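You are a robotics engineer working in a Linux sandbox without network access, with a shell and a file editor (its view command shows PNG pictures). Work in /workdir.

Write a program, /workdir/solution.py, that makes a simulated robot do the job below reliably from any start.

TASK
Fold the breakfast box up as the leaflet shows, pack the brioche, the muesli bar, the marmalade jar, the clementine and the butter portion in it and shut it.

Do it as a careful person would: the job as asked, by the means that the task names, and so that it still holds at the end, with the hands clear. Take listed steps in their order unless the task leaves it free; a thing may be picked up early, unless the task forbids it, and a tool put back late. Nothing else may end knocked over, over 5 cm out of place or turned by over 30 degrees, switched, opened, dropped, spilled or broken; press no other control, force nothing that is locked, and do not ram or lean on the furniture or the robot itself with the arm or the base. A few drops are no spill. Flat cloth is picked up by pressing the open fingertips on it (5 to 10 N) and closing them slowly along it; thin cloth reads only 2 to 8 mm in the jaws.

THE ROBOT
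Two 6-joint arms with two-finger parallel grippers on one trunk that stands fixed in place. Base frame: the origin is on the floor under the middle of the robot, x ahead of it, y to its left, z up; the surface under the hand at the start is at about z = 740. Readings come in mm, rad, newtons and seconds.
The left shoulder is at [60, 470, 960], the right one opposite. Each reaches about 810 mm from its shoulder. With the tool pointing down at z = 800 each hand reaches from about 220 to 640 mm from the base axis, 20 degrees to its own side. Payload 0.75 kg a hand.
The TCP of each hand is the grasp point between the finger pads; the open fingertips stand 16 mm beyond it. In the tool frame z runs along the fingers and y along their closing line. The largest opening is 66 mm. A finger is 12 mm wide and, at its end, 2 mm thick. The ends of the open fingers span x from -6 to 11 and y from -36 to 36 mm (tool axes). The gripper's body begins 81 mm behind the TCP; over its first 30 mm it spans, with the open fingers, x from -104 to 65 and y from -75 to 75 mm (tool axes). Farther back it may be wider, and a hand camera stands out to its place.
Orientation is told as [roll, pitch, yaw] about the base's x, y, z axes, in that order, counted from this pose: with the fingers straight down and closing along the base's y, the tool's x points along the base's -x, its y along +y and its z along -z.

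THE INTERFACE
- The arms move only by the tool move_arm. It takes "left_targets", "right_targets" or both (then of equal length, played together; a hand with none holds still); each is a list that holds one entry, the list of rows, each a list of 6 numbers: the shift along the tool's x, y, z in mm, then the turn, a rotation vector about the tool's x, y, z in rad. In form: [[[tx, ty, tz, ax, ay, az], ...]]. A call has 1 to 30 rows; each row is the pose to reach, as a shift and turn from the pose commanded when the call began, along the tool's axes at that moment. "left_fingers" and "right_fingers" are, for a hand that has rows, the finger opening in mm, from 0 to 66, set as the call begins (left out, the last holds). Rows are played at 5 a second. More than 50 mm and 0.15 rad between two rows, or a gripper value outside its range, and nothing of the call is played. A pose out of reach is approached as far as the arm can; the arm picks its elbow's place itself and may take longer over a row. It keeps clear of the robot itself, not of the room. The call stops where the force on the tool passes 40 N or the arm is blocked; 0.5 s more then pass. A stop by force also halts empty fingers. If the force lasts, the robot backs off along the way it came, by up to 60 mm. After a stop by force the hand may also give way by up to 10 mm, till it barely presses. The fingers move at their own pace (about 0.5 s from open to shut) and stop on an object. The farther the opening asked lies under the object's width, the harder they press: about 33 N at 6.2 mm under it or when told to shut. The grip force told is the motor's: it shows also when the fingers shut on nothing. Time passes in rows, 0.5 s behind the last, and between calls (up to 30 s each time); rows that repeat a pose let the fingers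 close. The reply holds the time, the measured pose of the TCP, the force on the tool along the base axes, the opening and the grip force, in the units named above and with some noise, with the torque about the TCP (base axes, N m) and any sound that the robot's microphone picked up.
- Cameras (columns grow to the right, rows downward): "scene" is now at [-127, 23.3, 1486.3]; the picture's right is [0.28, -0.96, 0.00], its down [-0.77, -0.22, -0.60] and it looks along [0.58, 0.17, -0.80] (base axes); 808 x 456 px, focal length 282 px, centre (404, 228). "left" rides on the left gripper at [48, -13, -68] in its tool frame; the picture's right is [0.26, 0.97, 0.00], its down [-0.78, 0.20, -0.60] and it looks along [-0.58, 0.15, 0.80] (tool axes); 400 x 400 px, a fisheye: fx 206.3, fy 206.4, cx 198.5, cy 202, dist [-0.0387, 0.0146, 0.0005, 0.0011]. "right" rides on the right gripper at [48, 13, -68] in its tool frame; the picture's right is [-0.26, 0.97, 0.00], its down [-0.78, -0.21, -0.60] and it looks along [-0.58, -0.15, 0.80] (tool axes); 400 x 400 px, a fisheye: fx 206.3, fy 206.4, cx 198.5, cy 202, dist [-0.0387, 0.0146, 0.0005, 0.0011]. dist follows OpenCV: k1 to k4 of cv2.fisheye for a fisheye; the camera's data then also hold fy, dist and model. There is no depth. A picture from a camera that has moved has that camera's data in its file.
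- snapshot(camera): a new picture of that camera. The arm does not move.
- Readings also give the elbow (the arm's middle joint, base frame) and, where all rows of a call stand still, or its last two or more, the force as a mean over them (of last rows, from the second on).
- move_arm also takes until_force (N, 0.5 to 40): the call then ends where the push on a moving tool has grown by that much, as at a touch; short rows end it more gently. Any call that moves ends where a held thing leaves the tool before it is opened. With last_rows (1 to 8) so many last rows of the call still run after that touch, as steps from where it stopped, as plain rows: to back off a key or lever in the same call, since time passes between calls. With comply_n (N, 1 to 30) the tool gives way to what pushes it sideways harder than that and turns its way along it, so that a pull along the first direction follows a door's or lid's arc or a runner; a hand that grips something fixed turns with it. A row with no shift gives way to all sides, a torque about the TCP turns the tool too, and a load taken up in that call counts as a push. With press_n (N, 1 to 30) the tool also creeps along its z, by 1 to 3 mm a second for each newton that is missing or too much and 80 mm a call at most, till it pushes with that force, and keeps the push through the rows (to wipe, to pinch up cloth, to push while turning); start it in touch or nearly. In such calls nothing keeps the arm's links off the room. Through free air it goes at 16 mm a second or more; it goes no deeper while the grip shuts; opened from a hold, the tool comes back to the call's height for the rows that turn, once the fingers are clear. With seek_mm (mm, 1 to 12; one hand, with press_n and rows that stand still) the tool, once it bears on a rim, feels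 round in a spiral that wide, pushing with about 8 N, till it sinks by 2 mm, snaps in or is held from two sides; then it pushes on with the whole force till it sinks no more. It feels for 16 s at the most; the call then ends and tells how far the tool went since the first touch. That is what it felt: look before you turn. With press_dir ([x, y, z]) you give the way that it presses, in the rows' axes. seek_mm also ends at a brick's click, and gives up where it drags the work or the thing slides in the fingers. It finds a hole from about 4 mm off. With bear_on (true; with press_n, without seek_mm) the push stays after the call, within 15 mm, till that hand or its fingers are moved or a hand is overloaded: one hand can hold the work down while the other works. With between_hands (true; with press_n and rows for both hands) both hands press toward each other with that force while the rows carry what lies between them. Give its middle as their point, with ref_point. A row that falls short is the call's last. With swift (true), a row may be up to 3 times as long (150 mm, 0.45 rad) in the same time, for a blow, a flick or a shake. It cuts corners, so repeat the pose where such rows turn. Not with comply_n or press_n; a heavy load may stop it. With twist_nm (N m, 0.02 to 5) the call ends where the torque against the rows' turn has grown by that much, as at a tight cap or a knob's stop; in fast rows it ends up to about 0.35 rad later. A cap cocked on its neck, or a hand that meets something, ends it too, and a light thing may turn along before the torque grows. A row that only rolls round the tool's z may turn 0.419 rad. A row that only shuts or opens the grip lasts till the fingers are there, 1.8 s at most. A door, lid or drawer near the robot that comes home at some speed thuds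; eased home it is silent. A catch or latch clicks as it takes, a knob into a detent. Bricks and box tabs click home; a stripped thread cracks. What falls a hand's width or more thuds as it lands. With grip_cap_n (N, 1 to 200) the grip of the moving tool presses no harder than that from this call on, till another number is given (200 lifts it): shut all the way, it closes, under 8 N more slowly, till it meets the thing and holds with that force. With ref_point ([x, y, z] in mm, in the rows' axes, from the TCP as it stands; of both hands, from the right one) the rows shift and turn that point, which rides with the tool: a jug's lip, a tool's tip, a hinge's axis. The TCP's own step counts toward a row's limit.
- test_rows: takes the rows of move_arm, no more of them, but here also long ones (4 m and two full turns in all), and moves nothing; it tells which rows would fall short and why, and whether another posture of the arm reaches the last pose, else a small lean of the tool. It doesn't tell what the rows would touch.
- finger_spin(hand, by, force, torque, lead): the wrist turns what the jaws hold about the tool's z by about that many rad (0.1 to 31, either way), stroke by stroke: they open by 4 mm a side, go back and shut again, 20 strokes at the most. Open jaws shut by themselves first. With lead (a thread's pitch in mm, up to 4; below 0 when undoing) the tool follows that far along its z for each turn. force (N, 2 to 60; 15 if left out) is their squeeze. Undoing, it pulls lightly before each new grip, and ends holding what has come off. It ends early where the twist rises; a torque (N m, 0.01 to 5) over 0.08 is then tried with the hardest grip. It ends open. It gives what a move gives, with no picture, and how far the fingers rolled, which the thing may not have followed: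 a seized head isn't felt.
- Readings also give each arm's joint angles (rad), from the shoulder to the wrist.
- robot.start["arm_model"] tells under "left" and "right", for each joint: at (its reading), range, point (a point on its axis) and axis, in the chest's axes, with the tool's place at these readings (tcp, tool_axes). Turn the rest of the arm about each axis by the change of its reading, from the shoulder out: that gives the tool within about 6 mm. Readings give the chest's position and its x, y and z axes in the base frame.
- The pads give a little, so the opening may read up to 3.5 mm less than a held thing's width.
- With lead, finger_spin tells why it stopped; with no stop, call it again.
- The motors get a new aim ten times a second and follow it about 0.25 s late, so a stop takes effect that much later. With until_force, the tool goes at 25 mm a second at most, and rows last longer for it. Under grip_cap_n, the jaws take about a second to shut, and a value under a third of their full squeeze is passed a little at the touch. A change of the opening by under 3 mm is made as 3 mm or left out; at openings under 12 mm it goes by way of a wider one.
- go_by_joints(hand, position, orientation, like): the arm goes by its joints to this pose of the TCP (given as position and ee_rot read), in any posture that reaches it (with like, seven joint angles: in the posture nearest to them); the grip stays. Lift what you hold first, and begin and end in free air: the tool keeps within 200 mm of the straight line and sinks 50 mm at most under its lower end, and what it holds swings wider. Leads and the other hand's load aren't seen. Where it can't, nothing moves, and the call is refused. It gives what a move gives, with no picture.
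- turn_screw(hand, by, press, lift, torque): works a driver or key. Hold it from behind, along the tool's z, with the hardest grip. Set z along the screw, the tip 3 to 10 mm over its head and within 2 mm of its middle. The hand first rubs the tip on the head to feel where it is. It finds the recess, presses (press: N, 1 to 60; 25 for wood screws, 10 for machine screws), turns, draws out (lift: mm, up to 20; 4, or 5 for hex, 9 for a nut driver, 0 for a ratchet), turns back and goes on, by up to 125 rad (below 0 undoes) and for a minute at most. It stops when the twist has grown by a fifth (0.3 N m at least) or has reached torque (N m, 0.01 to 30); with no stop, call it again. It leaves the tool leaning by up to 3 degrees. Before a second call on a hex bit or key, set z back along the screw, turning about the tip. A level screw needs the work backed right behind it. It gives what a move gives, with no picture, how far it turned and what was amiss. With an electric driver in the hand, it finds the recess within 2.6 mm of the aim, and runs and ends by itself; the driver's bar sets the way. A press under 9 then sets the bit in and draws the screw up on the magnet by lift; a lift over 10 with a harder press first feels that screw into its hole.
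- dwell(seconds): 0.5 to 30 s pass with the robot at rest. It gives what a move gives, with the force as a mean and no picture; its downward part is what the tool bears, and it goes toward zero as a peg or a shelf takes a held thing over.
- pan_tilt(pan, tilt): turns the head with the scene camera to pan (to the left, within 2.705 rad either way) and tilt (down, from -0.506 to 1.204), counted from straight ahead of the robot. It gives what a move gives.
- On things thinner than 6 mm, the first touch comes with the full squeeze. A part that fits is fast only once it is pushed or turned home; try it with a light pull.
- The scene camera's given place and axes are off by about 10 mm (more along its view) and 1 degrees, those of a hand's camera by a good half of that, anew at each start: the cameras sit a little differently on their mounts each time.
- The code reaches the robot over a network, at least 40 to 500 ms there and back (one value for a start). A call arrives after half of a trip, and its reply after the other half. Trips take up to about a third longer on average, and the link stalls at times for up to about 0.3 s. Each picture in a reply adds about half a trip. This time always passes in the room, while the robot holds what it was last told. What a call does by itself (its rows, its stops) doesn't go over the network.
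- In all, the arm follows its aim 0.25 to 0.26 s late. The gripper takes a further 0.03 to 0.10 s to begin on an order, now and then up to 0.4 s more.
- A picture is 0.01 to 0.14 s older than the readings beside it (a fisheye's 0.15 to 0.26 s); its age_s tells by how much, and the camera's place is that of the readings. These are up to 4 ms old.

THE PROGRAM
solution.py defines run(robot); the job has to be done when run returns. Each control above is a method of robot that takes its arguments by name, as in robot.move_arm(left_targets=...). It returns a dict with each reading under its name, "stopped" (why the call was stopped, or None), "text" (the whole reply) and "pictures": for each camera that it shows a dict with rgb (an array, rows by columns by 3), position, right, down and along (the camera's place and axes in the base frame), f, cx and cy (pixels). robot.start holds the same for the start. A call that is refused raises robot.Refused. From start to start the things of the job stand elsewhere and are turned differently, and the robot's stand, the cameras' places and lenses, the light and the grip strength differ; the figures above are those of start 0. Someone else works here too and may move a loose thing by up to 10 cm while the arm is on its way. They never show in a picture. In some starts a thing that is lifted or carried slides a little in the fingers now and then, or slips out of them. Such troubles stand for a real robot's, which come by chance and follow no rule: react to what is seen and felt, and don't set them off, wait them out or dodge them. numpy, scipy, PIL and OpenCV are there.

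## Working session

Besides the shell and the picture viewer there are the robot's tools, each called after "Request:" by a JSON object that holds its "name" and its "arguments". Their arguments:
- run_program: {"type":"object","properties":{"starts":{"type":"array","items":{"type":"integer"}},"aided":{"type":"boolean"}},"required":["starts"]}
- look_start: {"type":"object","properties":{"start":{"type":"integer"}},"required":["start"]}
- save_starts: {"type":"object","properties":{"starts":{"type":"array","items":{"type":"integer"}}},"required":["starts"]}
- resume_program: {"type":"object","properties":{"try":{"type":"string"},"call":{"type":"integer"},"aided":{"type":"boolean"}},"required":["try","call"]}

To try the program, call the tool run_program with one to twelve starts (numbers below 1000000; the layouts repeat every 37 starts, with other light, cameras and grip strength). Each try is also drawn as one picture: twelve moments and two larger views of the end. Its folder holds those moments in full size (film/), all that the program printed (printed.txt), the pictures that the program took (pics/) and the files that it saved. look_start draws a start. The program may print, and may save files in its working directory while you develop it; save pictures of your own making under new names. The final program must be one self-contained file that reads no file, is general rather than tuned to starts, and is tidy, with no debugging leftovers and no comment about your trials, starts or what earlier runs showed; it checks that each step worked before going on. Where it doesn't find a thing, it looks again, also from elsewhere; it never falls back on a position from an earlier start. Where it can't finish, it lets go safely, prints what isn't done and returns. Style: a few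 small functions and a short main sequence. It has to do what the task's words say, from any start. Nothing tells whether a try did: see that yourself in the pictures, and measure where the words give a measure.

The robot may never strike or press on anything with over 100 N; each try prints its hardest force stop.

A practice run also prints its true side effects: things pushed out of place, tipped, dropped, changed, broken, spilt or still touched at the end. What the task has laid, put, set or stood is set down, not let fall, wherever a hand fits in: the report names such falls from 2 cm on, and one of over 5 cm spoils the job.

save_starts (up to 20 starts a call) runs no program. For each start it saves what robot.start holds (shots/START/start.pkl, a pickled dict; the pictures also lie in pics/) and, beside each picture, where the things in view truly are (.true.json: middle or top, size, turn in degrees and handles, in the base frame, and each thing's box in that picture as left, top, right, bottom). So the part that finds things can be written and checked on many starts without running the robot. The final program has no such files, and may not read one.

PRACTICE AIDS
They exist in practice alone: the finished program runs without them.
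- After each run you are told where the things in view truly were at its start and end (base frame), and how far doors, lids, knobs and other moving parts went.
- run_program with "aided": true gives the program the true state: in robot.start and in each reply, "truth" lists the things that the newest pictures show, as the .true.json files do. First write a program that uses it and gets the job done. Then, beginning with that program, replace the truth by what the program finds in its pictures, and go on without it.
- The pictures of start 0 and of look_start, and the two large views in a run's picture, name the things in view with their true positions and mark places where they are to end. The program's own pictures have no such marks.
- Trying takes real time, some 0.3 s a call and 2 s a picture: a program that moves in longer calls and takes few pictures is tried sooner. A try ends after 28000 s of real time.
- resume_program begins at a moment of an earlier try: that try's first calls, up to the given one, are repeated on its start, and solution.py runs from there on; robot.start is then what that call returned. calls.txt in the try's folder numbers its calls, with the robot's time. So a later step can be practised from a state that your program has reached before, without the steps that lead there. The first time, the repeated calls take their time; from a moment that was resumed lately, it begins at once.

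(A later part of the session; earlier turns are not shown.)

View /tmp/o.png

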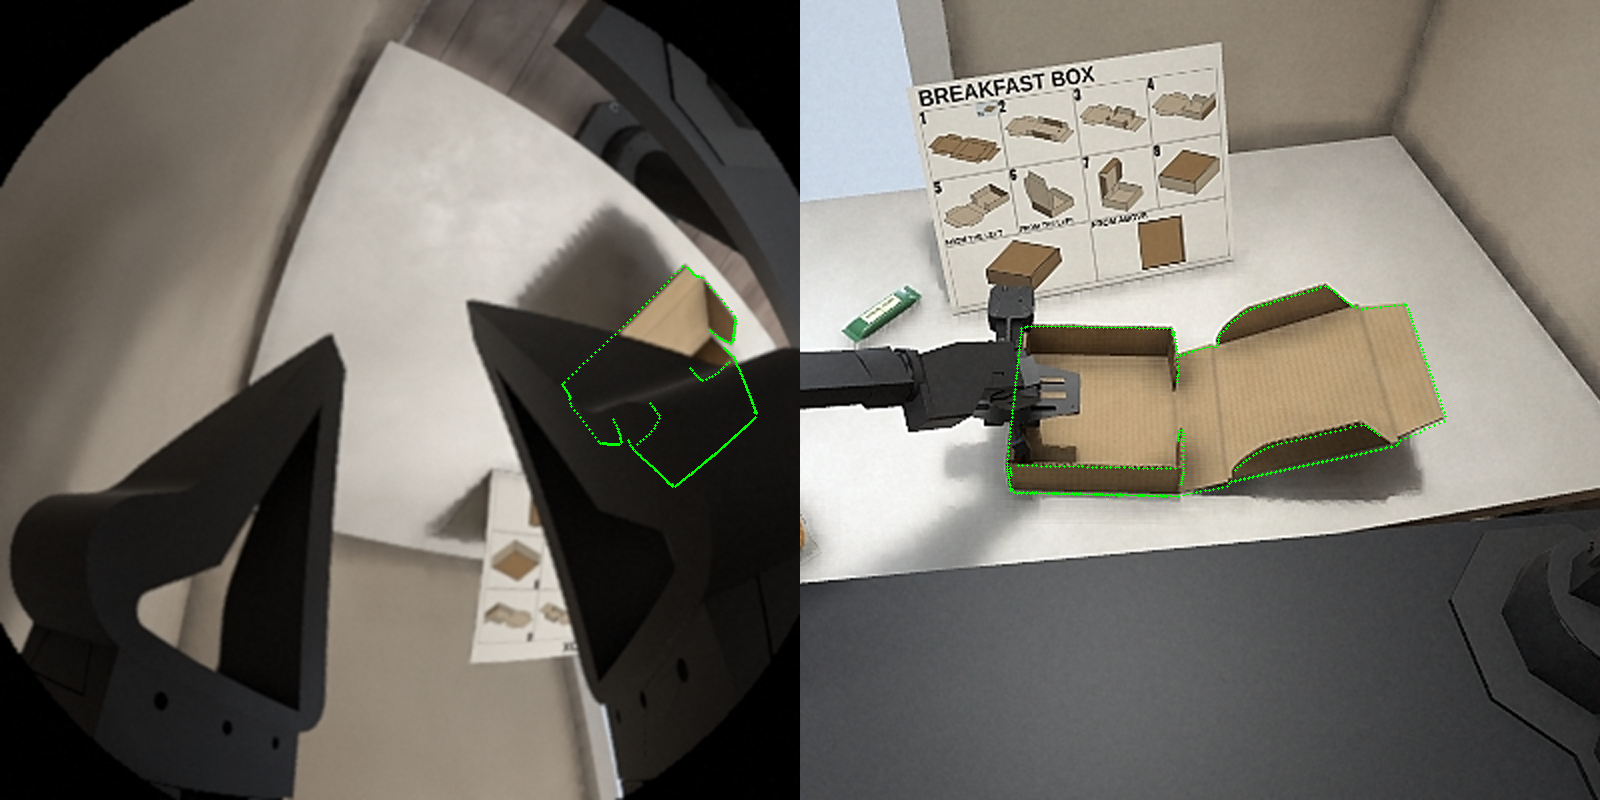

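```bash
cd /workdir; ls dev; wc -l dev/p*.py; cat dev/p1_arm.py
```

```text
aid.py
all.pkl
an10.py
an9.py
armdata.pkl
armfit.py
armfit2.py
dbg.py
e1.py
e10.py
e11.py
e12.py
e13.py
e14.py
e15.py
e16.py
e17.py
e18.py
e19.py
e2.py
e20.py
e21.py
e22.py
e23.py
e24.py
e25.py
e26.py
e27.py
e28.py
e29.py
e3.py
e30.py
e31.py
e32.py
e33.py
e34.py
e35.py
e36.py
e37.py
e38.py
e39.py
e4.py
e40.py
e41.py
e42.py
e43.py
e44.py
e45.py
e46.py
e47.py
e48.py
e49.py
e5.py
e50.py
e51.py
e52.py
e53.py
e54.py
e55.py
e56.py
e57.py
e58.py
e59.py
e6.py
e7.py
e8.py
e9.py
e_cal.py
f1.py
fingfit.py
fitshape.py
flatfit.py
kin.py
lay.py
lib0.py
mont.py
off.py
p0_head.py
p1_arm.py
p2_box.py
p2b_food.py
p3_room.py
p4_see.py
p5_fold.py
p6_front.py
p7_lid.py
p7b_pack.py
p8_job.py
p9_run.py
plan0.py
rooms.pkl
sub.py
t1.py
t_cal.py
t_cal2.py
t_clear.py
t_food.py
t_food2.py
t_in.py
t_lay.py
t_pack.py
t_track.py
t_wing.py
t_zone.py
top.py
v.py
vis0.py
    6 dev/p0_head.py
  291 dev/p1_arm.py
   82 dev/p2_box.py
   38 dev/p2b_food.py
   78 dev/p3_room.py
  355 dev/p4_see.py
  293 dev/p5_fold.py
  138 dev/p6_front.py
  113 dev/p7_lid.py
  190 dev/p7b_pack.py
   92 dev/p8_job.py
   36 dev/p9_run.py
   20 dev/plan0.py
 1732 total
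import re
from functools import lru_cache, partial

import cv2
import numpy as np
from scipy.optimize import least_squares
from scipy.spatial import ConvexHull, KDTree
from scipy.spatial.transform import Rotation

# ---------------------------------------------------------------- geometry (mm, rad)

UP = np.array([0.0, 0.0, 1.0])
DEG = np.pi / 180


class Trouble(Exception):
    """A step that cannot be completed."""


def unit(v):
    v = np.asarray(v, float)
    return v / (np.linalg.norm(v, axis=-1, keepdims=True) + 1e-12)


def rx(a):
    c, s = np.cos(a), np.sin(a)
    return np.array([[1, 0, 0], [0, c, -s], [0, s, c]])


def ry(a):
    c, s = np.cos(a), np.sin(a)
    return np.array([[c, 0, s], [0, 1, 0], [-s, 0, c]])


def rz(a):
    c, s = np.cos(a), np.sin(a)
    return np.array([[c, -s, 0], [s, c, 0], [0, 0, 1]])


def pose(p=(0, 0, 0), R=np.eye(3)):
    T = np.eye(4)
    T[:3, :3], T[:3, 3] = R, p
    return T


def inv(T):
    return pose(-T[:3, :3].T @ T[:3, 3], T[:3, :3].T)


def apply(T, points):
    return np.asarray(points, float) @ T[:3, :3].T + T[:3, 3]


def turn(point, axis, angle):
    """The rigid motion that turns about a line."""
    R = cv2.Rodrigues(unit(axis) * angle)[0]
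    return pose(point - R @ point, R)


def nudge(d):
    """A small rigid motion: a shift, and a turn given as mm at 200 mm."""
    return pose(d[:3], cv2.Rodrigues(np.asarray(d[3:6], float) / 200)[0])


def rotvec(R):
    return Rotation.from_matrix(R).as_rotvec()


def blend(A, B, t):
    R = A[:3, :3] @ cv2.Rodrigues(rotvec(A[:3, :3].T @ B[:3, :3]) * t)[0]
    return pose(A[:3, 3] + (B[:3, 3] - A[:3, 3]) * t, R)


def separation(A, B):
    """The distance and the angle between two poses."""
    return np.linalg.norm([B[:3, 3] - A[:3, 3], rotvec(A[:3, :3].T @ B[:3, :3])], axis=1)


def raised(T, dz):
    return pose((0, 0, dz)) @ T


# ---------------------------------------------------------------- arms

DOWN = np.diag([-1.0, 1.0, -1.0])
TIP = pose((4, 0, 16))                  # all hand poses are of the point between the fingertips
FLIPS = np.eye(4), np.diag([-1.0, -1.0, 1.0, 1.0])      # a hand works the same either way round
UPPER_ARM, FOREARM, WRIST, CRANK = 305.9, 300.0, 199.8, 0.196
Q_LOW = np.array([-3.05, -1.81, 0.30, -3.05, 0.12, -3.05])
Q_HIGH = np.array([3.05, 1.2217, 3.10, 3.05, 2.199, 3.05])
STIFFNESS = np.array([64.0, 265.0, 227.0, 70.0, 30.0, 10.0])     # of the joints, N m/rad


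def drawn_up(q):
    return np.array([q[0], 0.04, 1.44, 0.0, 1.66, q[5]])


def backed(T, distance):
    return T @ pose((0, 0, -distance))


class Arm:
    """One arm: its kinematics, its calibration and what it was last told."""

    def __init__(self, name, start):
        self.name, self.side = name, 1 if name == "right" else -1
        self.shoulder = np.array([60.0, -470.0 * self.side, 960.0])
        self.offsets, self.mount = np.zeros(6), MOUNTS[name]
        self.read(start)
        self.resync()

    def read(self, reply):
        R = Rotation.from_euler("xyz", reply[self.name + "_ee_rot"]).as_matrix() @ DOWN
        self.reading = pose(reply[self.name + "_position"], R)
        self.q = self.joints(self.reading)
        self.opening = reply[self.name + "_opening"]
        self.force = np.array(reply[self.name + "_contact_force"])

    def resync(self):
        """Takes the measured pose as the commanded one, as the robot does after a stop."""
        self.told, self.goal, self.checks = self.reading, self.q, 0
        self.heading, self.strain = np.zeros(6), np.zeros(6)

    def observe(self):
        """Corrects the record of the commanded pose by where the arm came to rest in free air."""
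        likely = self.forward(self.q + self.lead(self.goal))
        self.checks = 1 + self.checks * (separation(self.told, likely)[0] < 12)
        self.told = blend(self.told, likely, max(0.15, 1 / (self.checks + 0.1)))

    def forward(self, q):
        waist = rz(self.side * q[0])
        fore = waist @ ry(q[1] + q[2])
        R = fore @ rz(self.side * q[3]) @ ry(q[4]) @ rz(self.side * q[5])
        elbow = self.shoulder + (waist @ ry(q[1] + CRANK))[:, 2] * UPPER_ARM
        return pose(elbow + fore[:, 2] * FOREARM + R[:, 2] * WRIST, R)

    def joints(self, T):
        """The joint angles for a pose of the TCP, or for a stack of poses."""
        w = T[..., :3, 3] - T[..., :3, 2] * WRIST - self.shoulder
        waist = np.arctan2(w[..., 1], w[..., 0])
        bend = np.arccos(np.clip(((w * w).sum(-1) - UPPER_ARM ** 2 - FOREARM ** 2) / (2 * UPPER_ARM * FOREARM), -1, 1))
        lift = np.arctan2(np.hypot(w[..., 0], w[..., 1]), w[..., 2])
        lift -= np.arctan2(FOREARM * np.sin(bend), UPPER_ARM + FOREARM * np.cos(bend))
        level = (T[..., 0, :3] + 1j * T[..., 1, :3]) * np.exp(-1j * waist)[..., None]
        steep = (T[..., 2, :3] + 1j * level.real) * np.exp(-1j * (lift + bend))[..., None]
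        return np.stack([self.side * waist, lift - CRANK, bend + CRANK,
                         self.side * np.arctan2(level.imag[..., 2], steep.imag[..., 2]),
                         np.arccos(np.clip(steep.real[..., 2], -1, 1)),
                         self.side * np.arctan2(steep.real[..., 1], -steep.real[..., 0])], -1)

    def tip_at(self, q):
        return self.forward(q + self.offsets) @ TIP

    def joints_for(self, tip):
        return self.joints(tip @ inv(TIP)) - self.offsets

    @property
    def tip(self):
        return self.tip_at(self.q)

    @property
    def aim(self):
        return self.tip_at(self.goal)

    def lead(self, q):
        """How far the joints trail their aim through friction and weight, on their present heading."""
        elbow = UPPER_ARM * np.sin(q[1] + CRANK)
        hand = np.linalg.norm((apply(self.forward(q), (0, 0, -WRIST / 2)) - self.shoulder)[:2])
        load = (elbow + hand) / 1000 - 0.7
        friction = np.array([1.8, 14 + 14.4 * load, 6.6, 3.4, 3.2, 3.0])
        sag = np.array([0, -7.2 - 21.8 * load, 9.5 - 0.047 * (hand - elbow), 0, 0, 0])
        return (friction * self.heading + sag) / 1000

    def strain_for(self, q, force):
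        """How far the soft joints must be aimed beyond q for the fingertips to exert this force."""
        here = self.tip_at(q)[:3, 3]
        return np.array([(self.tip_at(q + d)[:3, 3] - here) @ force for d in np.eye(6) / 1000]) / STIFFNESS

    def legs(self, path, step):
        """For each leg of a path of poses or (pose, force) pairs: the rows that it needs, its poses, its strains."""
        last, strain = self.aim, self.strain
        for point in path:
            T, force = point if isinstance(point, tuple) else (point, np.zeros(3))
            more = self.strain_for(self.joints_for(T), force) - strain
            span = max(*separation(last, T) / (step, min(0.1, step / 80)), np.abs(more).max() / 0.04)
            yield max(1, int(np.ceil(span))), last, T, strain, more
            last, strain = T, strain + more

    def leg_steps(self, n, start, end, strain, more):
        return [(self.joints_for(blend(start, end, t)), strain + more * t) for t in np.arange(1, n + 1) / n]

    def steps(self, path, step):
        return [s for leg in self.legs(path, step) for s in self.leg_steps(*leg)]

    def swing(self, postures):
        """Steps that turn all joints evenly from the present aim through these joint angles."""
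        out = []
        for start, end in zip([self.goal, *postures], postures):
            poses = [self.forward(q) for q in np.linspace(start, end, 21)]
            pace = np.max([separation(A, B) / (34, 0.115) for A, B in zip(poses, poses[1:])])
            out += [(q, np.zeros(6)) for q in np.linspace(start, end, 2 + int(20 * pace))[1:]]
        return out

    def rejoining(self, steps):
        """These steps, after a stop has put the arm off them."""
        return [tuple(s) for s in np.linspace((self.goal, self.strain), steps[0], 4)[1:-1]] + steps

    def rows(self, steps):
        """Rows of move_arm for these steps, each leading by the joints' friction."""
        base, rows = inv(self.told), []
        for q, strain in steps:
            self.heading = np.clip(self.heading + 500 * (q + strain - self.goal - self.strain), -1, 1)
            self.goal, self.strain, wanted = q, strain, self.forward(q + strain + self.lead(q))
            self.told = blend(self.told, wanted, 1 / max(1, *separation(self.told, wanted) / (48, 0.144)))
            D = base @ self.told
            rows.append([float(x) for x in (*D[:3, 3], *rotvec(D[:3, :3]))])
        return rows


class Body:
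    """The robot: both arms and the cameras."""

    def __init__(self, robot):
        self.robot, self.reply, self.clicked = robot, robot.start, False
        self.arms = self.left, self.right = Arm("left", robot.start), Arm("right", robot.start)

    def take(self, reply):
        self.reply, self.clicked = reply, self.clicked or "click" in reply["text"]
        self.left.read(reply)
        self.right.read(reply)

    def play(self, steps, fingers={}, free=False, holding=False, **options):
        """Plays lists of steps, one for each moving arm. Tells whether they ran to their end."""
        count = max(len(s) for s in steps.values())
        steps = {arm: s + s[-1:] * (count - len(s)) for arm, s in steps.items()}
        while any(steps.values()):
            call = dict(options)
            for arm in steps:
                call[arm.name + "_targets"] = [arm.rows(steps[arm][:30])]
                if fingers.get(arm) is not None:
                    call[arm.name + "_fingers"] = float(fingers[arm])
            self.take(self.robot.move_arm(**call))
            if not self.reply["stopped"] and "out of reach" not in self.reply["text"]:
                steps = {arm: s[30:] for arm, s in steps.items()}
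                continue
            for arm in steps:
                arm.resync()
            slip = re.search(r"row (\d+).*left the tool", self.reply["text"])
            if holding or not slip:
                return False
            steps = {arm: arm.rejoining(s[int(slip[1]) - 1:]) for arm, s in steps.items()}
        if free:
            for arm in steps:
                arm.observe()
        return True

    def move(self, arm, path, step=30, fingers=None, **options):
        return self.play({arm: arm.steps(path, step)}, {arm: fingers}, **options)

    def together(self, paths, step=30, fingers={}, **options):
        """Moves both arms in step through paths of equal length."""
        steps = {arm: [] for arm in paths}
        for legs in zip(*(arm.legs(path, step) for arm, path in paths.items())):
            for arm, leg in zip(paths, legs):
                steps[arm] += arm.leg_steps(max(other[0] for other in legs), *leg[1:])
        return self.play(steps, fingers, **options)

    def travel(self, arm, T, fingers=None):
        """Takes a hand to a pose by way of a drawn-up posture that clears everything on the table."""
        q = arm.joints_for(T)
        return self.play({arm: arm.swing([drawn_up(arm.goal), drawn_up(q), q])}, {arm: fingers}, True, grip_cap_n=200)

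    def retire(self, arm):
        """Draws an arm up and turns it out of the way."""
        aside = drawn_up(np.r_[0.15, arm.goal[1:]])
        return self.play({arm: arm.swing([drawn_up(arm.goal), aside])}, free=True)

    def grip(self, arm, opening, force=200, rows=3):
        return self.play({arm: [(arm.goal, arm.strain)] * rows}, {arm: opening}, grip_cap_n=force)

    def wait(self, seconds):
        self.take(self.robot.dwell(seconds=seconds))

    def picture(self, camera):
        return self.robot.snapshot(camera=camera)["pictures"][camera]


def reaching(arm, p, tilt):
    """A hand at p that points away from its shoulder by this many degrees and closes level."""
    d = np.asarray(p) - arm.shoulder
    return pose(p, rz(np.arctan2(d[1], d[0])) @ ry(-tilt * DEG) @ DOWN)
```

```bash
cd /workdir; cat /tmp/t.py; cat dev/off.py; cat mk; cat final; cat dev/e55.py
```

```text
d = pickle.load(open('runs/122_start53/log.pkl', 'rb')); room = Room(*d['room']); room.food = []
e = entry('122_start53', 516); box = Box(*e['got']); R.offsets = d['cal'][1][0]
path = plan_flap(box); print(room.eases(R, path)); T = backed(path[0] @ FLIPS[np.argmax(room.eases(R, path))], 60); q = R.joints_for(T); print(q.round(2) * 10)
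e2 = entry('122_start53', 523); print('cam', e2['views'][0][1][:3, 3], (R.forward(q + R.offsets) @ d['cal'][1][1])[:3, 3])
for qq in np.linspace(drawn_up(q), q, 8):
    P = (R.tip_at(qq) @ HAND).T[:, :3]; print(R.tip_at(qq)[:3, 3], room.gap(P).min().round(), platform_gap(P).min().round(), P[:, 2].min().round())
show(*[overlay(unpack_view(v), [Box(*e2['got'])]) for v in e2['views']])
import sys
exec(open('solution.py').read())
s = pickle.load(open('shots/26/start.pkl', 'rb')); L, R = Arm('left', s), Arm('right', s)
class F: pass
def mkroom(leaf, edge, foody):
    room = Room(pose((leaf, -300, 740)), pose((edge, min(-700, foody - 800), 740)))
    f = F(); f.frame, f.size = pose((420, foody + 30, 760)), np.array([400, 60, 40.]); room.food['x'] = f
    return room
ROOMS = [(690, 225, 100), (545, 225, 0), (600, 225, -40), (720, 280, -100)]
B0 = pose((400, -230, 740), rz(-10 * DEG))
def entry(run, n): return [e for e in pickle.load(open(f'runs/{run}/log.pkl', 'rb'))['log'] if e['n'] == n][0]
def overlay(view, boxes, k=2, crop=None):
    im = cv2.resize(np.asarray(view.lens['rgb']), None, fx=k, fy=k, interpolation=cv2.INTER_CUBIC)
    for b, c in zip(boxes, ((0, 255, 0), (255, 0, 0), (0, 80, 255))):
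        P = (view.project(contours(b, view)[2]) + .5) * k - .5
        for p in P: cv2.circle(im, tuple(np.clip(p, -9, 5000).round().astype(int).tolist()), 1, c, -1)
    if 'dist' not in view.lens:
        x, y = np.clip(P.mean(0).astype(int) - 400, 0, np.array(im.shape[1::-1]) - 800); im = im[y:y + 800, x:x + 800]
    return im
def show(*ims): cv2.imwrite('/tmp/o.png', np.hstack(ims)[..., ::-1])
exec(open(sys.argv[1]).read()) if len(sys.argv) > 1 else exec(sys.stdin.read())
#!/bin/sh
cd /workdir; cat dev/p1_arm.py dev/p2_box.py dev/p2b_food.py dev/p3_room.py dev/p4_see.py dev/p5_fold.py dev/p6_front.py dev/p7_lid.py dev/p7b_pack.py dev/p8_job.py dev/p9_run.py dev/dbg.py dev/aid.py "$@" > solution.py
#!/usr/bin/env python
import re
parts = 'p1_arm p2_box p2b_food p3_room p4_see p5_fold p6_front p7_lid p7b_pack p8_job p9_run'.split()
s = ''.join(open(f'/workdir/dev/{p}.py').read() for p in parts); out = []
D = r'(rp|st|fp|mark|dbg_food|keep)\('
for line in s.split('\n'):
    if re.match(r'\s*' + D, line): continue
    out.append(re.sub(r'; (%s|print\().*$' % D, '', line))
open('/workdir/solution.py', 'w').write(open('/workdir/dev/p0_head.py').read() + '\n'.join(out))
def run(robot):
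    steps(begin(robot), raise_sides, fold_ears, fold_front, raise_back, fold_lid_edges, pack, shut_lid)
```

```bash
cd /workdir; cat dev/p0_head.py dev/p2_box.py dev/p2b_food.py dev/p3_room.py dev/p7_lid.py dev/p8_job.py dev/p9_run.py
```

```text
"""Folds the breakfast box as its leaflet shows, packs the five foods in it and shuts the lid.

Card springs back, so each crease is bent well past its place and held there a while. The box is kept as a model of
hinged panels that is fitted to the pictures before each grip; the first pictures also calibrate arms and cameras.
Before each fold the box is moved to where the arms have room for it, and food in its way is set aside.
"""


# ---------------------------------------------------------------- the box
# Its frame lies on the table under the middle of the floor: y points to the front wall, x to the far side.

TABLE, TABLE_SIZE, CARD = 740.0, (710.0, 1220.0), 3.0


def mirrored(half):
    return half + [(-x, y) for x, y in half[::-1]]


PANELS = {      # name: parent, a point of the crease, the way that the panel runs from it, outline
    "floor": (None, (0, 0), (1, 0), mirrored([(101.5, -96.6), (101.5, 96.6)])),
    "front": ("floor", (0, 96.6), (0, 1), mirrored([(101.5, 96.6), (101.5, 154.6)])),
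    "top": ("front", (0, 154.6), (0, 1), mirrored([(98.7, 154.6), (98.7, 161.5)])),
    "inner": ("top", (0, 161.5), (0, 1), mirrored([(98.7, 161.5), (95.9, 217.7), (73.7, 217.7), (73.7, 220.7),
                                                   (40.5, 220.7), (40.5, 217.7)])),
    "back": ("floor", (0, -96.6), (0, -1), mirrored([(101.5, -154.6), (101.5, -96.6)])),
    "lid": ("back", (0, -154.6), (0, -1), mirrored([(97, -337.6), (97, -154.6)])),
    "flap": ("lid", (0, -337.6), (0, -1), mirrored([(80.5, -387.8), (92.5, -337.6)])),
}
for _side, _x in (("far", 1), ("near", -1)):
    PANELS[_side] = ("floor", (101.5 * _x, 0), (_x, 0),
                     [(x * _x, y) for x, y in ((101.5, -93.2), (159.6, -93.2), (159.6, 93.2), (101.5, 93.2))])
    PANELS[_side + " wing"] = ("lid", (97 * _x, -246), (_x, 0), [(x * _x, y) for x, y in (
        (97, -331.6), (147, -311.7), (147, -216.2), (135, -192.3), (118, -169.7), (97, -159.3))])
    for _end, _y in ((" front ear", 1), (" back ear", -1)):
        PANELS[_side + _end] = (_side, (101.5 * _x, 93.2 * _y), (0, _y), [(x * _x, y * _y) for x, y in (
            (104, 93.2), (157.7, 93.2), (157.7, 133.2), (147.6, 153.3), (104, 153.3))])
EARS = "far back ear", "near front ear", "near back ear", "far front ear"


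@lru_cache(1000)
def folding(name, angle):
    _, point, way, _ = PANELS[name]
    return turn(np.array([*point, CARD / 2]), (way[1], -way[0], 0), angle * DEG)


class Box:
    """Where the box lies and how far each of its creases is bent, in degrees."""

    def __init__(self, frame, angles=None):
        self.frame, self.angles = frame, dict(angles or dict.fromkeys(PANELS, 0.0))

    def placed(self, name):
        """The motion that takes a panel from the drawing of the blank to its place."""
        parent = PANELS[name][0]
        return self.placed(parent) @ folding(name, self.angles[name]) if parent else self.frame

    def frames(self):
        return np.array([self.placed(name) for name in PANELS])

    def folded(self, angles):
        return Box(self.frame, {**self.angles, **angles})

    def outline(self, name, z=CARD / 2):
        return apply(self.placed(name), [(x, y, z) for x, y in PANELS[name][3]])

    def points(self, count=10):
        """Points spread over all panels."""
        edges = [np.linspace(P, np.roll(P, 1, 0), count, endpoint=False).reshape(-1, 3) for P in map(self.outline, PANELS)]
        return np.concatenate([E + (E.mean(0) - E) * t for E in edges for t in np.linspace(0, 1, count // 3, endpoint=False)])

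    def crease(self, name):
        """The frame of a panel's crease: y along it, x the way of the unbent panel, z out of its inner face."""
        parent, point, way, _ = PANELS[name]
        return self.placed(parent) @ pose((*point, CARD / 2), rz(np.arctan2(way[1], way[0])))


def gripping(x, y, heading):
    """A hand that holds a panel by its faces, in its crease's frame, with the fingers pointing this way (degrees)."""
    return pose((x, y, 0), rz(heading * DEG) @ np.array([[0, 0, 1], [1, 0, 0], [0, 1, 0]]))


def bent(angle):
    return pose(R=ry(-angle * DEG))


def across(p, lean=0.0, tilt=0.0, flip=1):
    """A hand in a crease's frame that closes across the crease, leaning away from it and tilted along it."""
    return pose(p, ry(lean * DEG) @ rx(tilt * DEG) @ rz(-flip * 90 * DEG) @ DOWN)


# ---------------------------------------------------------------- the food
# A colour is log(red / green) + i log(green / blue), with the table taken as grey.

CRUST, GREEN, GOLD, YELLOW, BLUE = 0.28 + 0.33j, -0.4 + 0.28j, 0.15 + 0.52j, 0.08 + 0.38j, -0.17 - 0.15j
PEEL = [0.55 + 0.85j, 0.45 + 0.88j]


def slab_gap(points, length, width, height, corner):
    """How far points lie outside a slab with round corners; negative inside it."""
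    q = np.abs(points[..., :2]) - (length / 2 - corner, width / 2 - corner)
    return np.maximum(np.linalg.norm(np.maximum(q, 0), axis=-1) + np.minimum(q.max(-1), 0) - corner, points[..., 2] - height)


class Food:
    """A thing to pack: its slab, its place in the box, how it is gripped, and its coloured patches (slab, colours)."""

    def __init__(self, name, slab, slot, grip_height, squeeze, *patches):
        self.name, self.slab, self.slot, self.patches = name, slab, slot, patches
        self.grip_height, self.squeeze, self.round = grip_height, squeeze, slab[0] == slab[1]
        self.frame, self.misses, self.fetched, self.fell_in, self.packed = None, 0, False, False, False

    def gap(self, points):
        return slab_gap(apply(inv(self.frame), points), *self.slab)


def nearest(foods, points):
    """How far points lie from the nearest of these foods that has been seen."""
    return np.min([np.full(points.shape[:-1], 500)] + [food.gap(points) for food in foods if food.frame is not None], 0)


def breakfast():
    return [Food("muesli bar", (115, 33, 18, 2), (-10, 1, 0), 6, 4, ((115, 35, 9, 2), [GREEN])),
            Food("butter portion", (44, 32, 16, 2), (64, -40, 90), 6, 3, ((46, 36, 9, 2), [YELLOW, BLUE]), ((44, 15, 15, 2), [BLUE])),
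            Food("clementine", (52, 52, 38, 26), (-43, 50, 0), 11, 4, ((52, 52, 19, 26), PEEL)),
            Food("marmalade jar", (40, 40, 40, 20), (42, 48, 0), 14, 9, ((39, 39, 38, 19), [GOLD])),
            Food("brioche", (115, 52, 34, 10), (-18, -59, 0), 11, 3, ((84, 46, 16, 19), [CRUST]))]


# ---------------------------------------------------------------- room to work in

HAND = np.array([(x, y, z, 1) for xs, w, zs in (((-32, 24), 75, (-86, -112)), ((-108,), 22, (-101, -151)),
                                                ((61,), 28, (-72, -110)), ((-45, 45), 45, (-260,)))
                 for x in xs for y in (-w, w) for z in zs], float).T
LEAFLET_WIDTH, LEAFLET_HEIGHT, LEAFLET_SLOPE = 420.0, 270.0, 0.45


def platform_gap(points):
    """How far points lie from the robot's own platform, which overhangs the table."""
    return np.maximum(points[..., 0] - 190, points[..., 2] - 850)


class Room:
    """What stands round the box: the leaflet, the table with the wall on its right, and the food."""

    def __init__(self, leaflet, table):
        self.leaflet, self.table, self.food = leaflet, table, breakfast()

    @property
    def loose(self):
        return [food for food in self.food if not food.packed]

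    def gap(self, points):
        x, y, z = np.moveaxis(apply(inv(self.leaflet), points), -1, 0)
        leaflet = np.maximum(np.maximum(LEAFLET_SLOPE * z - x, np.abs(y) - LEAFLET_WIDTH / 2), z - LEAFLET_HEIGHT)
        return np.minimum(leaflet, apply(inv(self.table), points)[..., 1])

    def eases(self, arm, path, on_card=True):
        """For each way round of the hand: 1 or more if the path is comfortable, under 0 if it can't be done."""
        out, path = [], np.concatenate([backed(path[..., :1, :, :], 60), path], -3)
        inset, _, height = np.moveaxis(apply(inv(self.table), path[..., :3, 3]), -1, 0)
        backing = np.minimum(np.where(height < 4, inset / 15 - 1.3, np.inf), (path[..., 0, 3] - 250) / 25) + 3 * (not on_card)
        for flip in FLIPS:
            points = np.swapaxes((path @ flip)[..., :3, :] @ HAND, -1, -2)
            gap = np.minimum(np.minimum(self.gap(points) - 5, platform_gap(points)), 20 * (points[..., 2] - TABLE - CARD))
            q = arm.joints_for(path @ flip)
            slack, jump = np.minimum(q - Q_LOW, Q_HIGH - q).min(-1), np.abs(np.diff(q, axis=-2)).max((-1, -2)) > 4
            out.append(np.min([slack / 0.16, gap.min(-1) / 15, backing], (0, -1)) - 3 * jump)
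        return np.array(out)

    def ease(self, arm, path):
        return self.eases(arm, path).max(0)

    def easiest(self, box, arm, *plans):
        return max(plans, key=lambda plan: min(self.ease(arm, plan(box)), 1))

    def footing(self, box, frames):
        """Like ease, for the box lying at each of these frames."""
        points = Box(np.eye(4), box.angles).points(3) @ np.swapaxes(frames[:, :3, :3], 1, 2) + frames[:, None, :3, 3]
        gap = np.minimum(self.gap(points) - 8, np.where(points[..., 2] > TABLE + 8, platform_gap(points), np.inf))
        score = np.minimum(gap.min(1) / 15, apply(inv(self.table), points[:, :12])[..., 0].min(1) / 30)
        return np.minimum(score, np.maximum(0.7 + nearest(self.loose, points).min(1) / 100, 0.6))

    def best_frame(self, box, tasks, turns, later):
        """Where the box should lie for these tasks: each is an arm and the plans that it can choose from."""
        frames = np.array([box.frame] + [pose((x, y, TABLE), rz(a * DEG)) for x in range(320, 521, 15)
                                         for y in range(-340, 61, 20) for a in turns])
        score = np.minimum(self.footing(box, frames), self.footing(box.folded(later), frames)).clip(None, 1)
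        for arm, *plans in tasks:
            alive = score > min(score.max() - 1, -0.7)
            frames = frames[alive]
            eases = [self.ease(arm, frames[:, None] @ plan(Box(np.eye(4), box.angles))) for plan in plans]
            score = np.minimum(score[alive], np.max(eases, 0))
        way = np.linalg.norm((frames - box.frame)[:, :2] * (200, 0, 0, 1), axis=(1, 2))
        return frames[np.argmax(score - way / 1500 - 0.2 * (way > 0))]

    def swept(self, box, goal, tasks):
        """The points, low over the table, that the box passes on its way to a goal and the hands in their tasks there."""
        points, there = [Box(blend(box.frame, goal, t), box.angles).points() for t in np.linspace(0, 1, 8)], Box(goal, box.angles)
        hand = np.concatenate([HAND[:3].T * (1, y, 1) * size for y, size in grid(np.linspace(-1, 1, 7), (0.4, 0.7, 1))])
        for arm, *plans in tasks:
            path = self.easiest(there, arm, *plans)(there)
            points += [apply(T @ FLIPS[np.argmax(self.eases(arm, path))], hand) - 10 * UP for T in path]
        points = np.concatenate(points)
        return points[points[:, 2] < TABLE + 65]


# ---------------------------------------------------------------- the back wall and the lid

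def plan_hold_front(y, heading):
    return plan_hold("front", pose((0, 0, 3.5)) @ gripping(30, y, heading))


def plan_tip_back(box):
    """The tray is tipped onto its back wall, which the table keeps flat."""
    crease, hand = box.crease("back"), plan_hold_front(0, 180)(box)[0]
    return np.array([crease @ bent(-a) @ inv(crease) @ hand for a in np.linspace(0, 92, 20)])


def plan_wing(wing):
    x = outward(wing)[0]
    return plan_fold(wing, gripping(37, -54 * x, 105 * x), None, 172)


def plan_flap(box):
    """The lid is lowered while its flap is bent, so that the hand can follow."""
    stages = np.linspace((box.angles["back"], box.angles["flap"]), (28, 135), 25)
    return np.array([box.folded({"back": back}).crease("flap") @ bent(a) @ gripping(30, 0, 160) for back, a in stages])


FRONT_HANDLES = {plan_hold_front(0, heading): take_panel for heading in (180, 205)}
FRONT_HOLDS = [plan_hold_front(20, heading) for heading in (205, 218)]


def raise_back(job):
    body, arm = job.body, job.body.right
    for _ in range(3):
        place_box(job, [(arm, plan_tip_back)], FRONT_HANDLES, later={"back": 15})
        path = take_panel(job, arm, plan_tip_back)
        body.move(arm, [(T, -UP * max(0, i - 13)) for i, T in enumerate(path)], 20); rp(body, 'tipped', arm)
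        body.wait(15)
        body.move(arm, list(path[::-1]), 20)
        job.box.angles["back"] = 30
        let_go(job, arm, 40)
        job.look(arm, {"back": (0, 60)})
        if job.box.angles["back"] > 20:
            return
    raise Trouble("the back wall doesn't come up")


def fold_lid_edges(job):
    body, left, right = job.body, job.body.left, job.body.right
    wings = [(wing, plan_wing(wing), 8, 89) for wing in ("near wing", "far wing")]
    for name, plan, seconds, rest in wings + [("flap", plan_flap, 5, 79)]:
        if name in job.creased:
            continue
        place_box(job, [(left, *FRONT_HOLDS), (right, plan)], FRONT_HANDLES)
        body.retire(right)
        hold = take_panel(job, left, job.room.easiest(job.box, left, *FRONT_HOLDS))[0]
        body.move(left, [(hold, -8 * UP)])
        crease_panel(job, name, plan, seconds, rest)
        let_go(job, left, 40)
        body.retire(left)


def pushing_lid(box, angle):
    """The right hand and its force where it has turned the lid this far from flat."""
    back, reach = min(angle, 90), np.interp(angle, (30, 90, 110, 125, 150), (150, 110, 60, 60, 120))
    p = apply(bent(back), (58, 0, 0)) + apply(bent(angle), (reach, 0, -1.5))
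    force = np.interp(angle, (30, 90, 110), (0, 2, 4)) * bent(angle)[:3, 2]
    crease = box.crease("back")
    return crease @ across(p, np.interp(angle, (30, 90, 150), (82, 45, 0))), crease[:3, :3] @ force


def plan_shut(box):
    return np.array([pushing_lid(box, angle)[0] for angle in range(25, 181, 5)])


def plan_tuck(box):
    """The left fingertips stop the tray, rise before the flap, push it in and go down with it."""
    return np.array([box.crease("front") @ across((x, 0, z), 58) @ pose(R=rz(90 * DEG))
                     for x, z in ((4, 45), (30, 55), (30, 118), (0, 113), (-29, 102), (-21, 74))])


def push_lid(job):
    """The right hand pushes the lid over, and the left one tucks the flap in as it comes down."""
    body, left, right = job.body, job.body.left, job.body.right
    tuck = arrive(job, left, plan_tuck, 20)
    body.move(left, tuck[:1], 10)
    flip = FLIPS[np.argmax(job.room.eases(right, plan_shut(job.box)))]
    arrive(job, right, plan_shut, 0, flip=flip, look=False)

    def pushes(*angles):
        return [(T @ flip, force) for T, force in (pushing_lid(job.box, angle) for angle in angles)]
    body.move(right, pushes(*range(25, 154, 4)), 12); rp(body, 'pushed', right)
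    body.move(left, tuck[1:-1], 8); rp(body, 'tuck', left)
    body.together({left: tuck[-1:], right: pushes(167)}, 4); rp(body, 'down', left)
    body.move(left, [backed(tuck[-1], 60)], 10)
    if body.move(right, pushes(170), 4) and right.tip[2, 3] < right.aim[2, 3] + 2:
        rp(body, 'entered', right)
        home = pushes(180)[0][0]
        body.move(right, pushes(177) + [(home, -8 * UP)] * 8, 4)
    rp(body, 'home', right)
    body.move(right, [right.aim, raised(right.aim, 80)], 10)


def shut_lid(job):
    body = job.body
    for _ in range(4):
        place_box(job, [(body.right, plan_shut), (body.left, plan_tuck)], FRONT_HANDLES)
        body.retire(body.right)
        push_lid(job)
        body.retire(body.right)
        body.retire(body.left)
        job.box = track_lid(job.box, job.view()); print('lid', job.box.angles['back'], job.box.angles['lid'])
        if job.box.angles["lid"] > 85:
            return
    raise Trouble("the lid doesn't stay shut")


# ---------------------------------------------------------------- the job

def outlooks(arm, target):
    """Varied poses of a hand, well above the table, from which its camera sees the target."""
    way = (target - arm.shoulder)[:2]
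    far = np.clip(np.linalg.norm(way) - 30, 420, 610)
    for radius, swing, height, tilt, roll in ((280, 0, 290, (far - 400) / 7, 0), (far - 40, 14, 200, 20, -85),
                                              (far, 0, 110, 25, -20), (far - 40, -12, 200, 20, 60), (far, 0, 230, 45, 145)):
        p = arm.shoulder[:2] + radius * rz(swing * DEG)[:2, :2] @ unit(way)
        yield reaching(arm, (min(p[0], 460), p[1], TABLE + height), tilt) @ pose(R=rz(-roll * DEG))


class Job:
    """The robot and what it knows of the room and the box."""

    def __init__(self, robot):
        self.body, self.room, self.box, self.head, self.creased = Body(robot), None, None, None, []

    def view(self, arm=None):
        if arm is None:
            return View(self.body.picture("scene"), self.head)
        self.body.wait(0.5)
        return View(self.body.picture(arm.name), arm.forward(arm.q + arm.offsets) @ arm.mount)

    def look(self, arm, ranges={}):
        """Finds the box in the views of a hand and the head. Tells whether it is seen to lie on the table."""
        views = [self.view(arm), self.view()]
        self.box = track(self.box, views, ranges)
        seen, missed = support(self.box, views)
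        return missed.sum() < 0.85 * seen.sum()

    def seek(self, food, view, others, middle=(480, 80), span=400):
        """Looks for a food on the table, where the box and these others aren't. Tells whether it is seen."""
        def vacant(points):
            (x, y, _), eye = apply(inv(self.room.table), points).T, view.frame[:3, 3]
            around = (points + grid((-15, 15), (-15, 15), [food.slab[2] / 2])[:, None]).reshape(-1, 3)
            card = np.sort(first_hit(self.box.frames(), eye, around).reshape(4, -1), 0)[1]
            in_sight = np.isinf(card) & (self.room.gap(np.linspace(points, eye, 16)).min(0) > 0)
            return in_sight & (x > 0) & (x < TABLE_SIZE[0]) & (y < TABLE_SIZE[1]) & (nearest(others, points) > 8)
        frame, clearness = find_food(food, view, vacant, middle, span); dbg_food(self, food, view, frame, clearness)
        if clearness > 0.28:
            food.frame = frame
        return clearness > 0.28

    def locate_food(self, views):
        """Finds the food that isn't packed yet in as many of these views as it takes."""
        found = []
        for view in views:
            for food in self.room.loose:
                if food not in found and self.seek(food, view, found):
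                    found.append(food)
            if len(found) == len(self.room.loose):
                break
        return found

    def overviews(self):
        """Views of the table: by the head, and then by the hands from ever new places."""
        yield self.view()
        for arm, target in ((self.body.left, (350, 100, TABLE)), (self.body.right, (500, -100, TABLE))):
            for T in outlooks(arm, target):
                self.body.travel(arm, raised(T, 40), 66)
                view = self.view(arm)
                self.body.retire(arm)
                yield view

    def survey(self):
        body = self.body
        body.play({arm: arm.swing([drawn_up(arm.goal), drawn_up(np.eye(6)[0] * 0.15)]) for arm in body.arms}, free=True)
        for pan in (-0.1, -0.5, 0.3):
            body.robot.pan_tilt(pan=pan, tilt=0.85)
            body.wait(0.5)
            scene = self.view()
            blank, clearness = find_blank(scene)
            if clearness > 0.12:
                break
        else:
            raise Trouble("the blank is not to be seen")
        shots = {arm: [] for arm in body.arms}
        for arm in body.arms:
            for T in outlooks(arm, apply(blank, (0, 40, 0))):
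                body.play({arm: arm.swing([arm.joints_for(T)])}, {arm: 66}, True)
                shots[arm].append((self.view(arm), arm.q, arm.opening))
            body.retire(arm)
        self.box = calibrate(scene, blank, shots); keep(self, shots, scene)
        self.head, self.room = scene.frame, Room(find_leaflet(scene), find_table(scene))
        views = [scene] + [shot[0] for arm in shots for shot in shots[arm]]
        moved = separation(track(self.box, [self.view()], {}).frame, self.box.frame)[0] > 10
        if moved or min(support(self.box, [view])[0].sum() for view in views) < 40:
            raise Trouble("the pictures don't agree on where the blank lies")
        self.locate_food(views)


def stand_clear(job):
    """Lets go with both hands and takes them away."""
    for arm in job.body.arms[::-1]:
        if arm.tip[2, 3] < TABLE + 200:
            let_go(job, arm, min(66, arm.opening + 22))
        job.body.retire(arm)


def attempt(job, step, tries=3):
    """Does a step, beginning anew where it has got to if there is trouble. Tells whether it is done."""
    for _ in range(tries):
        try:
            step(job)
            return True
        except (Trouble, job.body.robot.Refused) as trouble:
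            print("Trouble:", trouble)
        stand_clear(job)
        if job.box:
            job.box = track(job.box, [job.view()], {})
    return False


STEPS = (("find the box and the food", Job.survey), ("fold the sides up", raise_sides), ("fold the ears in", fold_ears),
         ("fold and latch the front wall", fold_front), ("fold the back wall up", raise_back),
         ("fold the lid's wings and flap", fold_lid_edges), ("pack the food", pack), ("shut the lid", shut_lid))


def run(robot):
    job = Job(robot)
    for done, (_, step) in enumerate(STEPS):
        if not attempt(job, step):
            print("Not done:", "; ".join(what for what, _ in STEPS[done:]))
            return
    print("The box is folded, packed and shut.")
```

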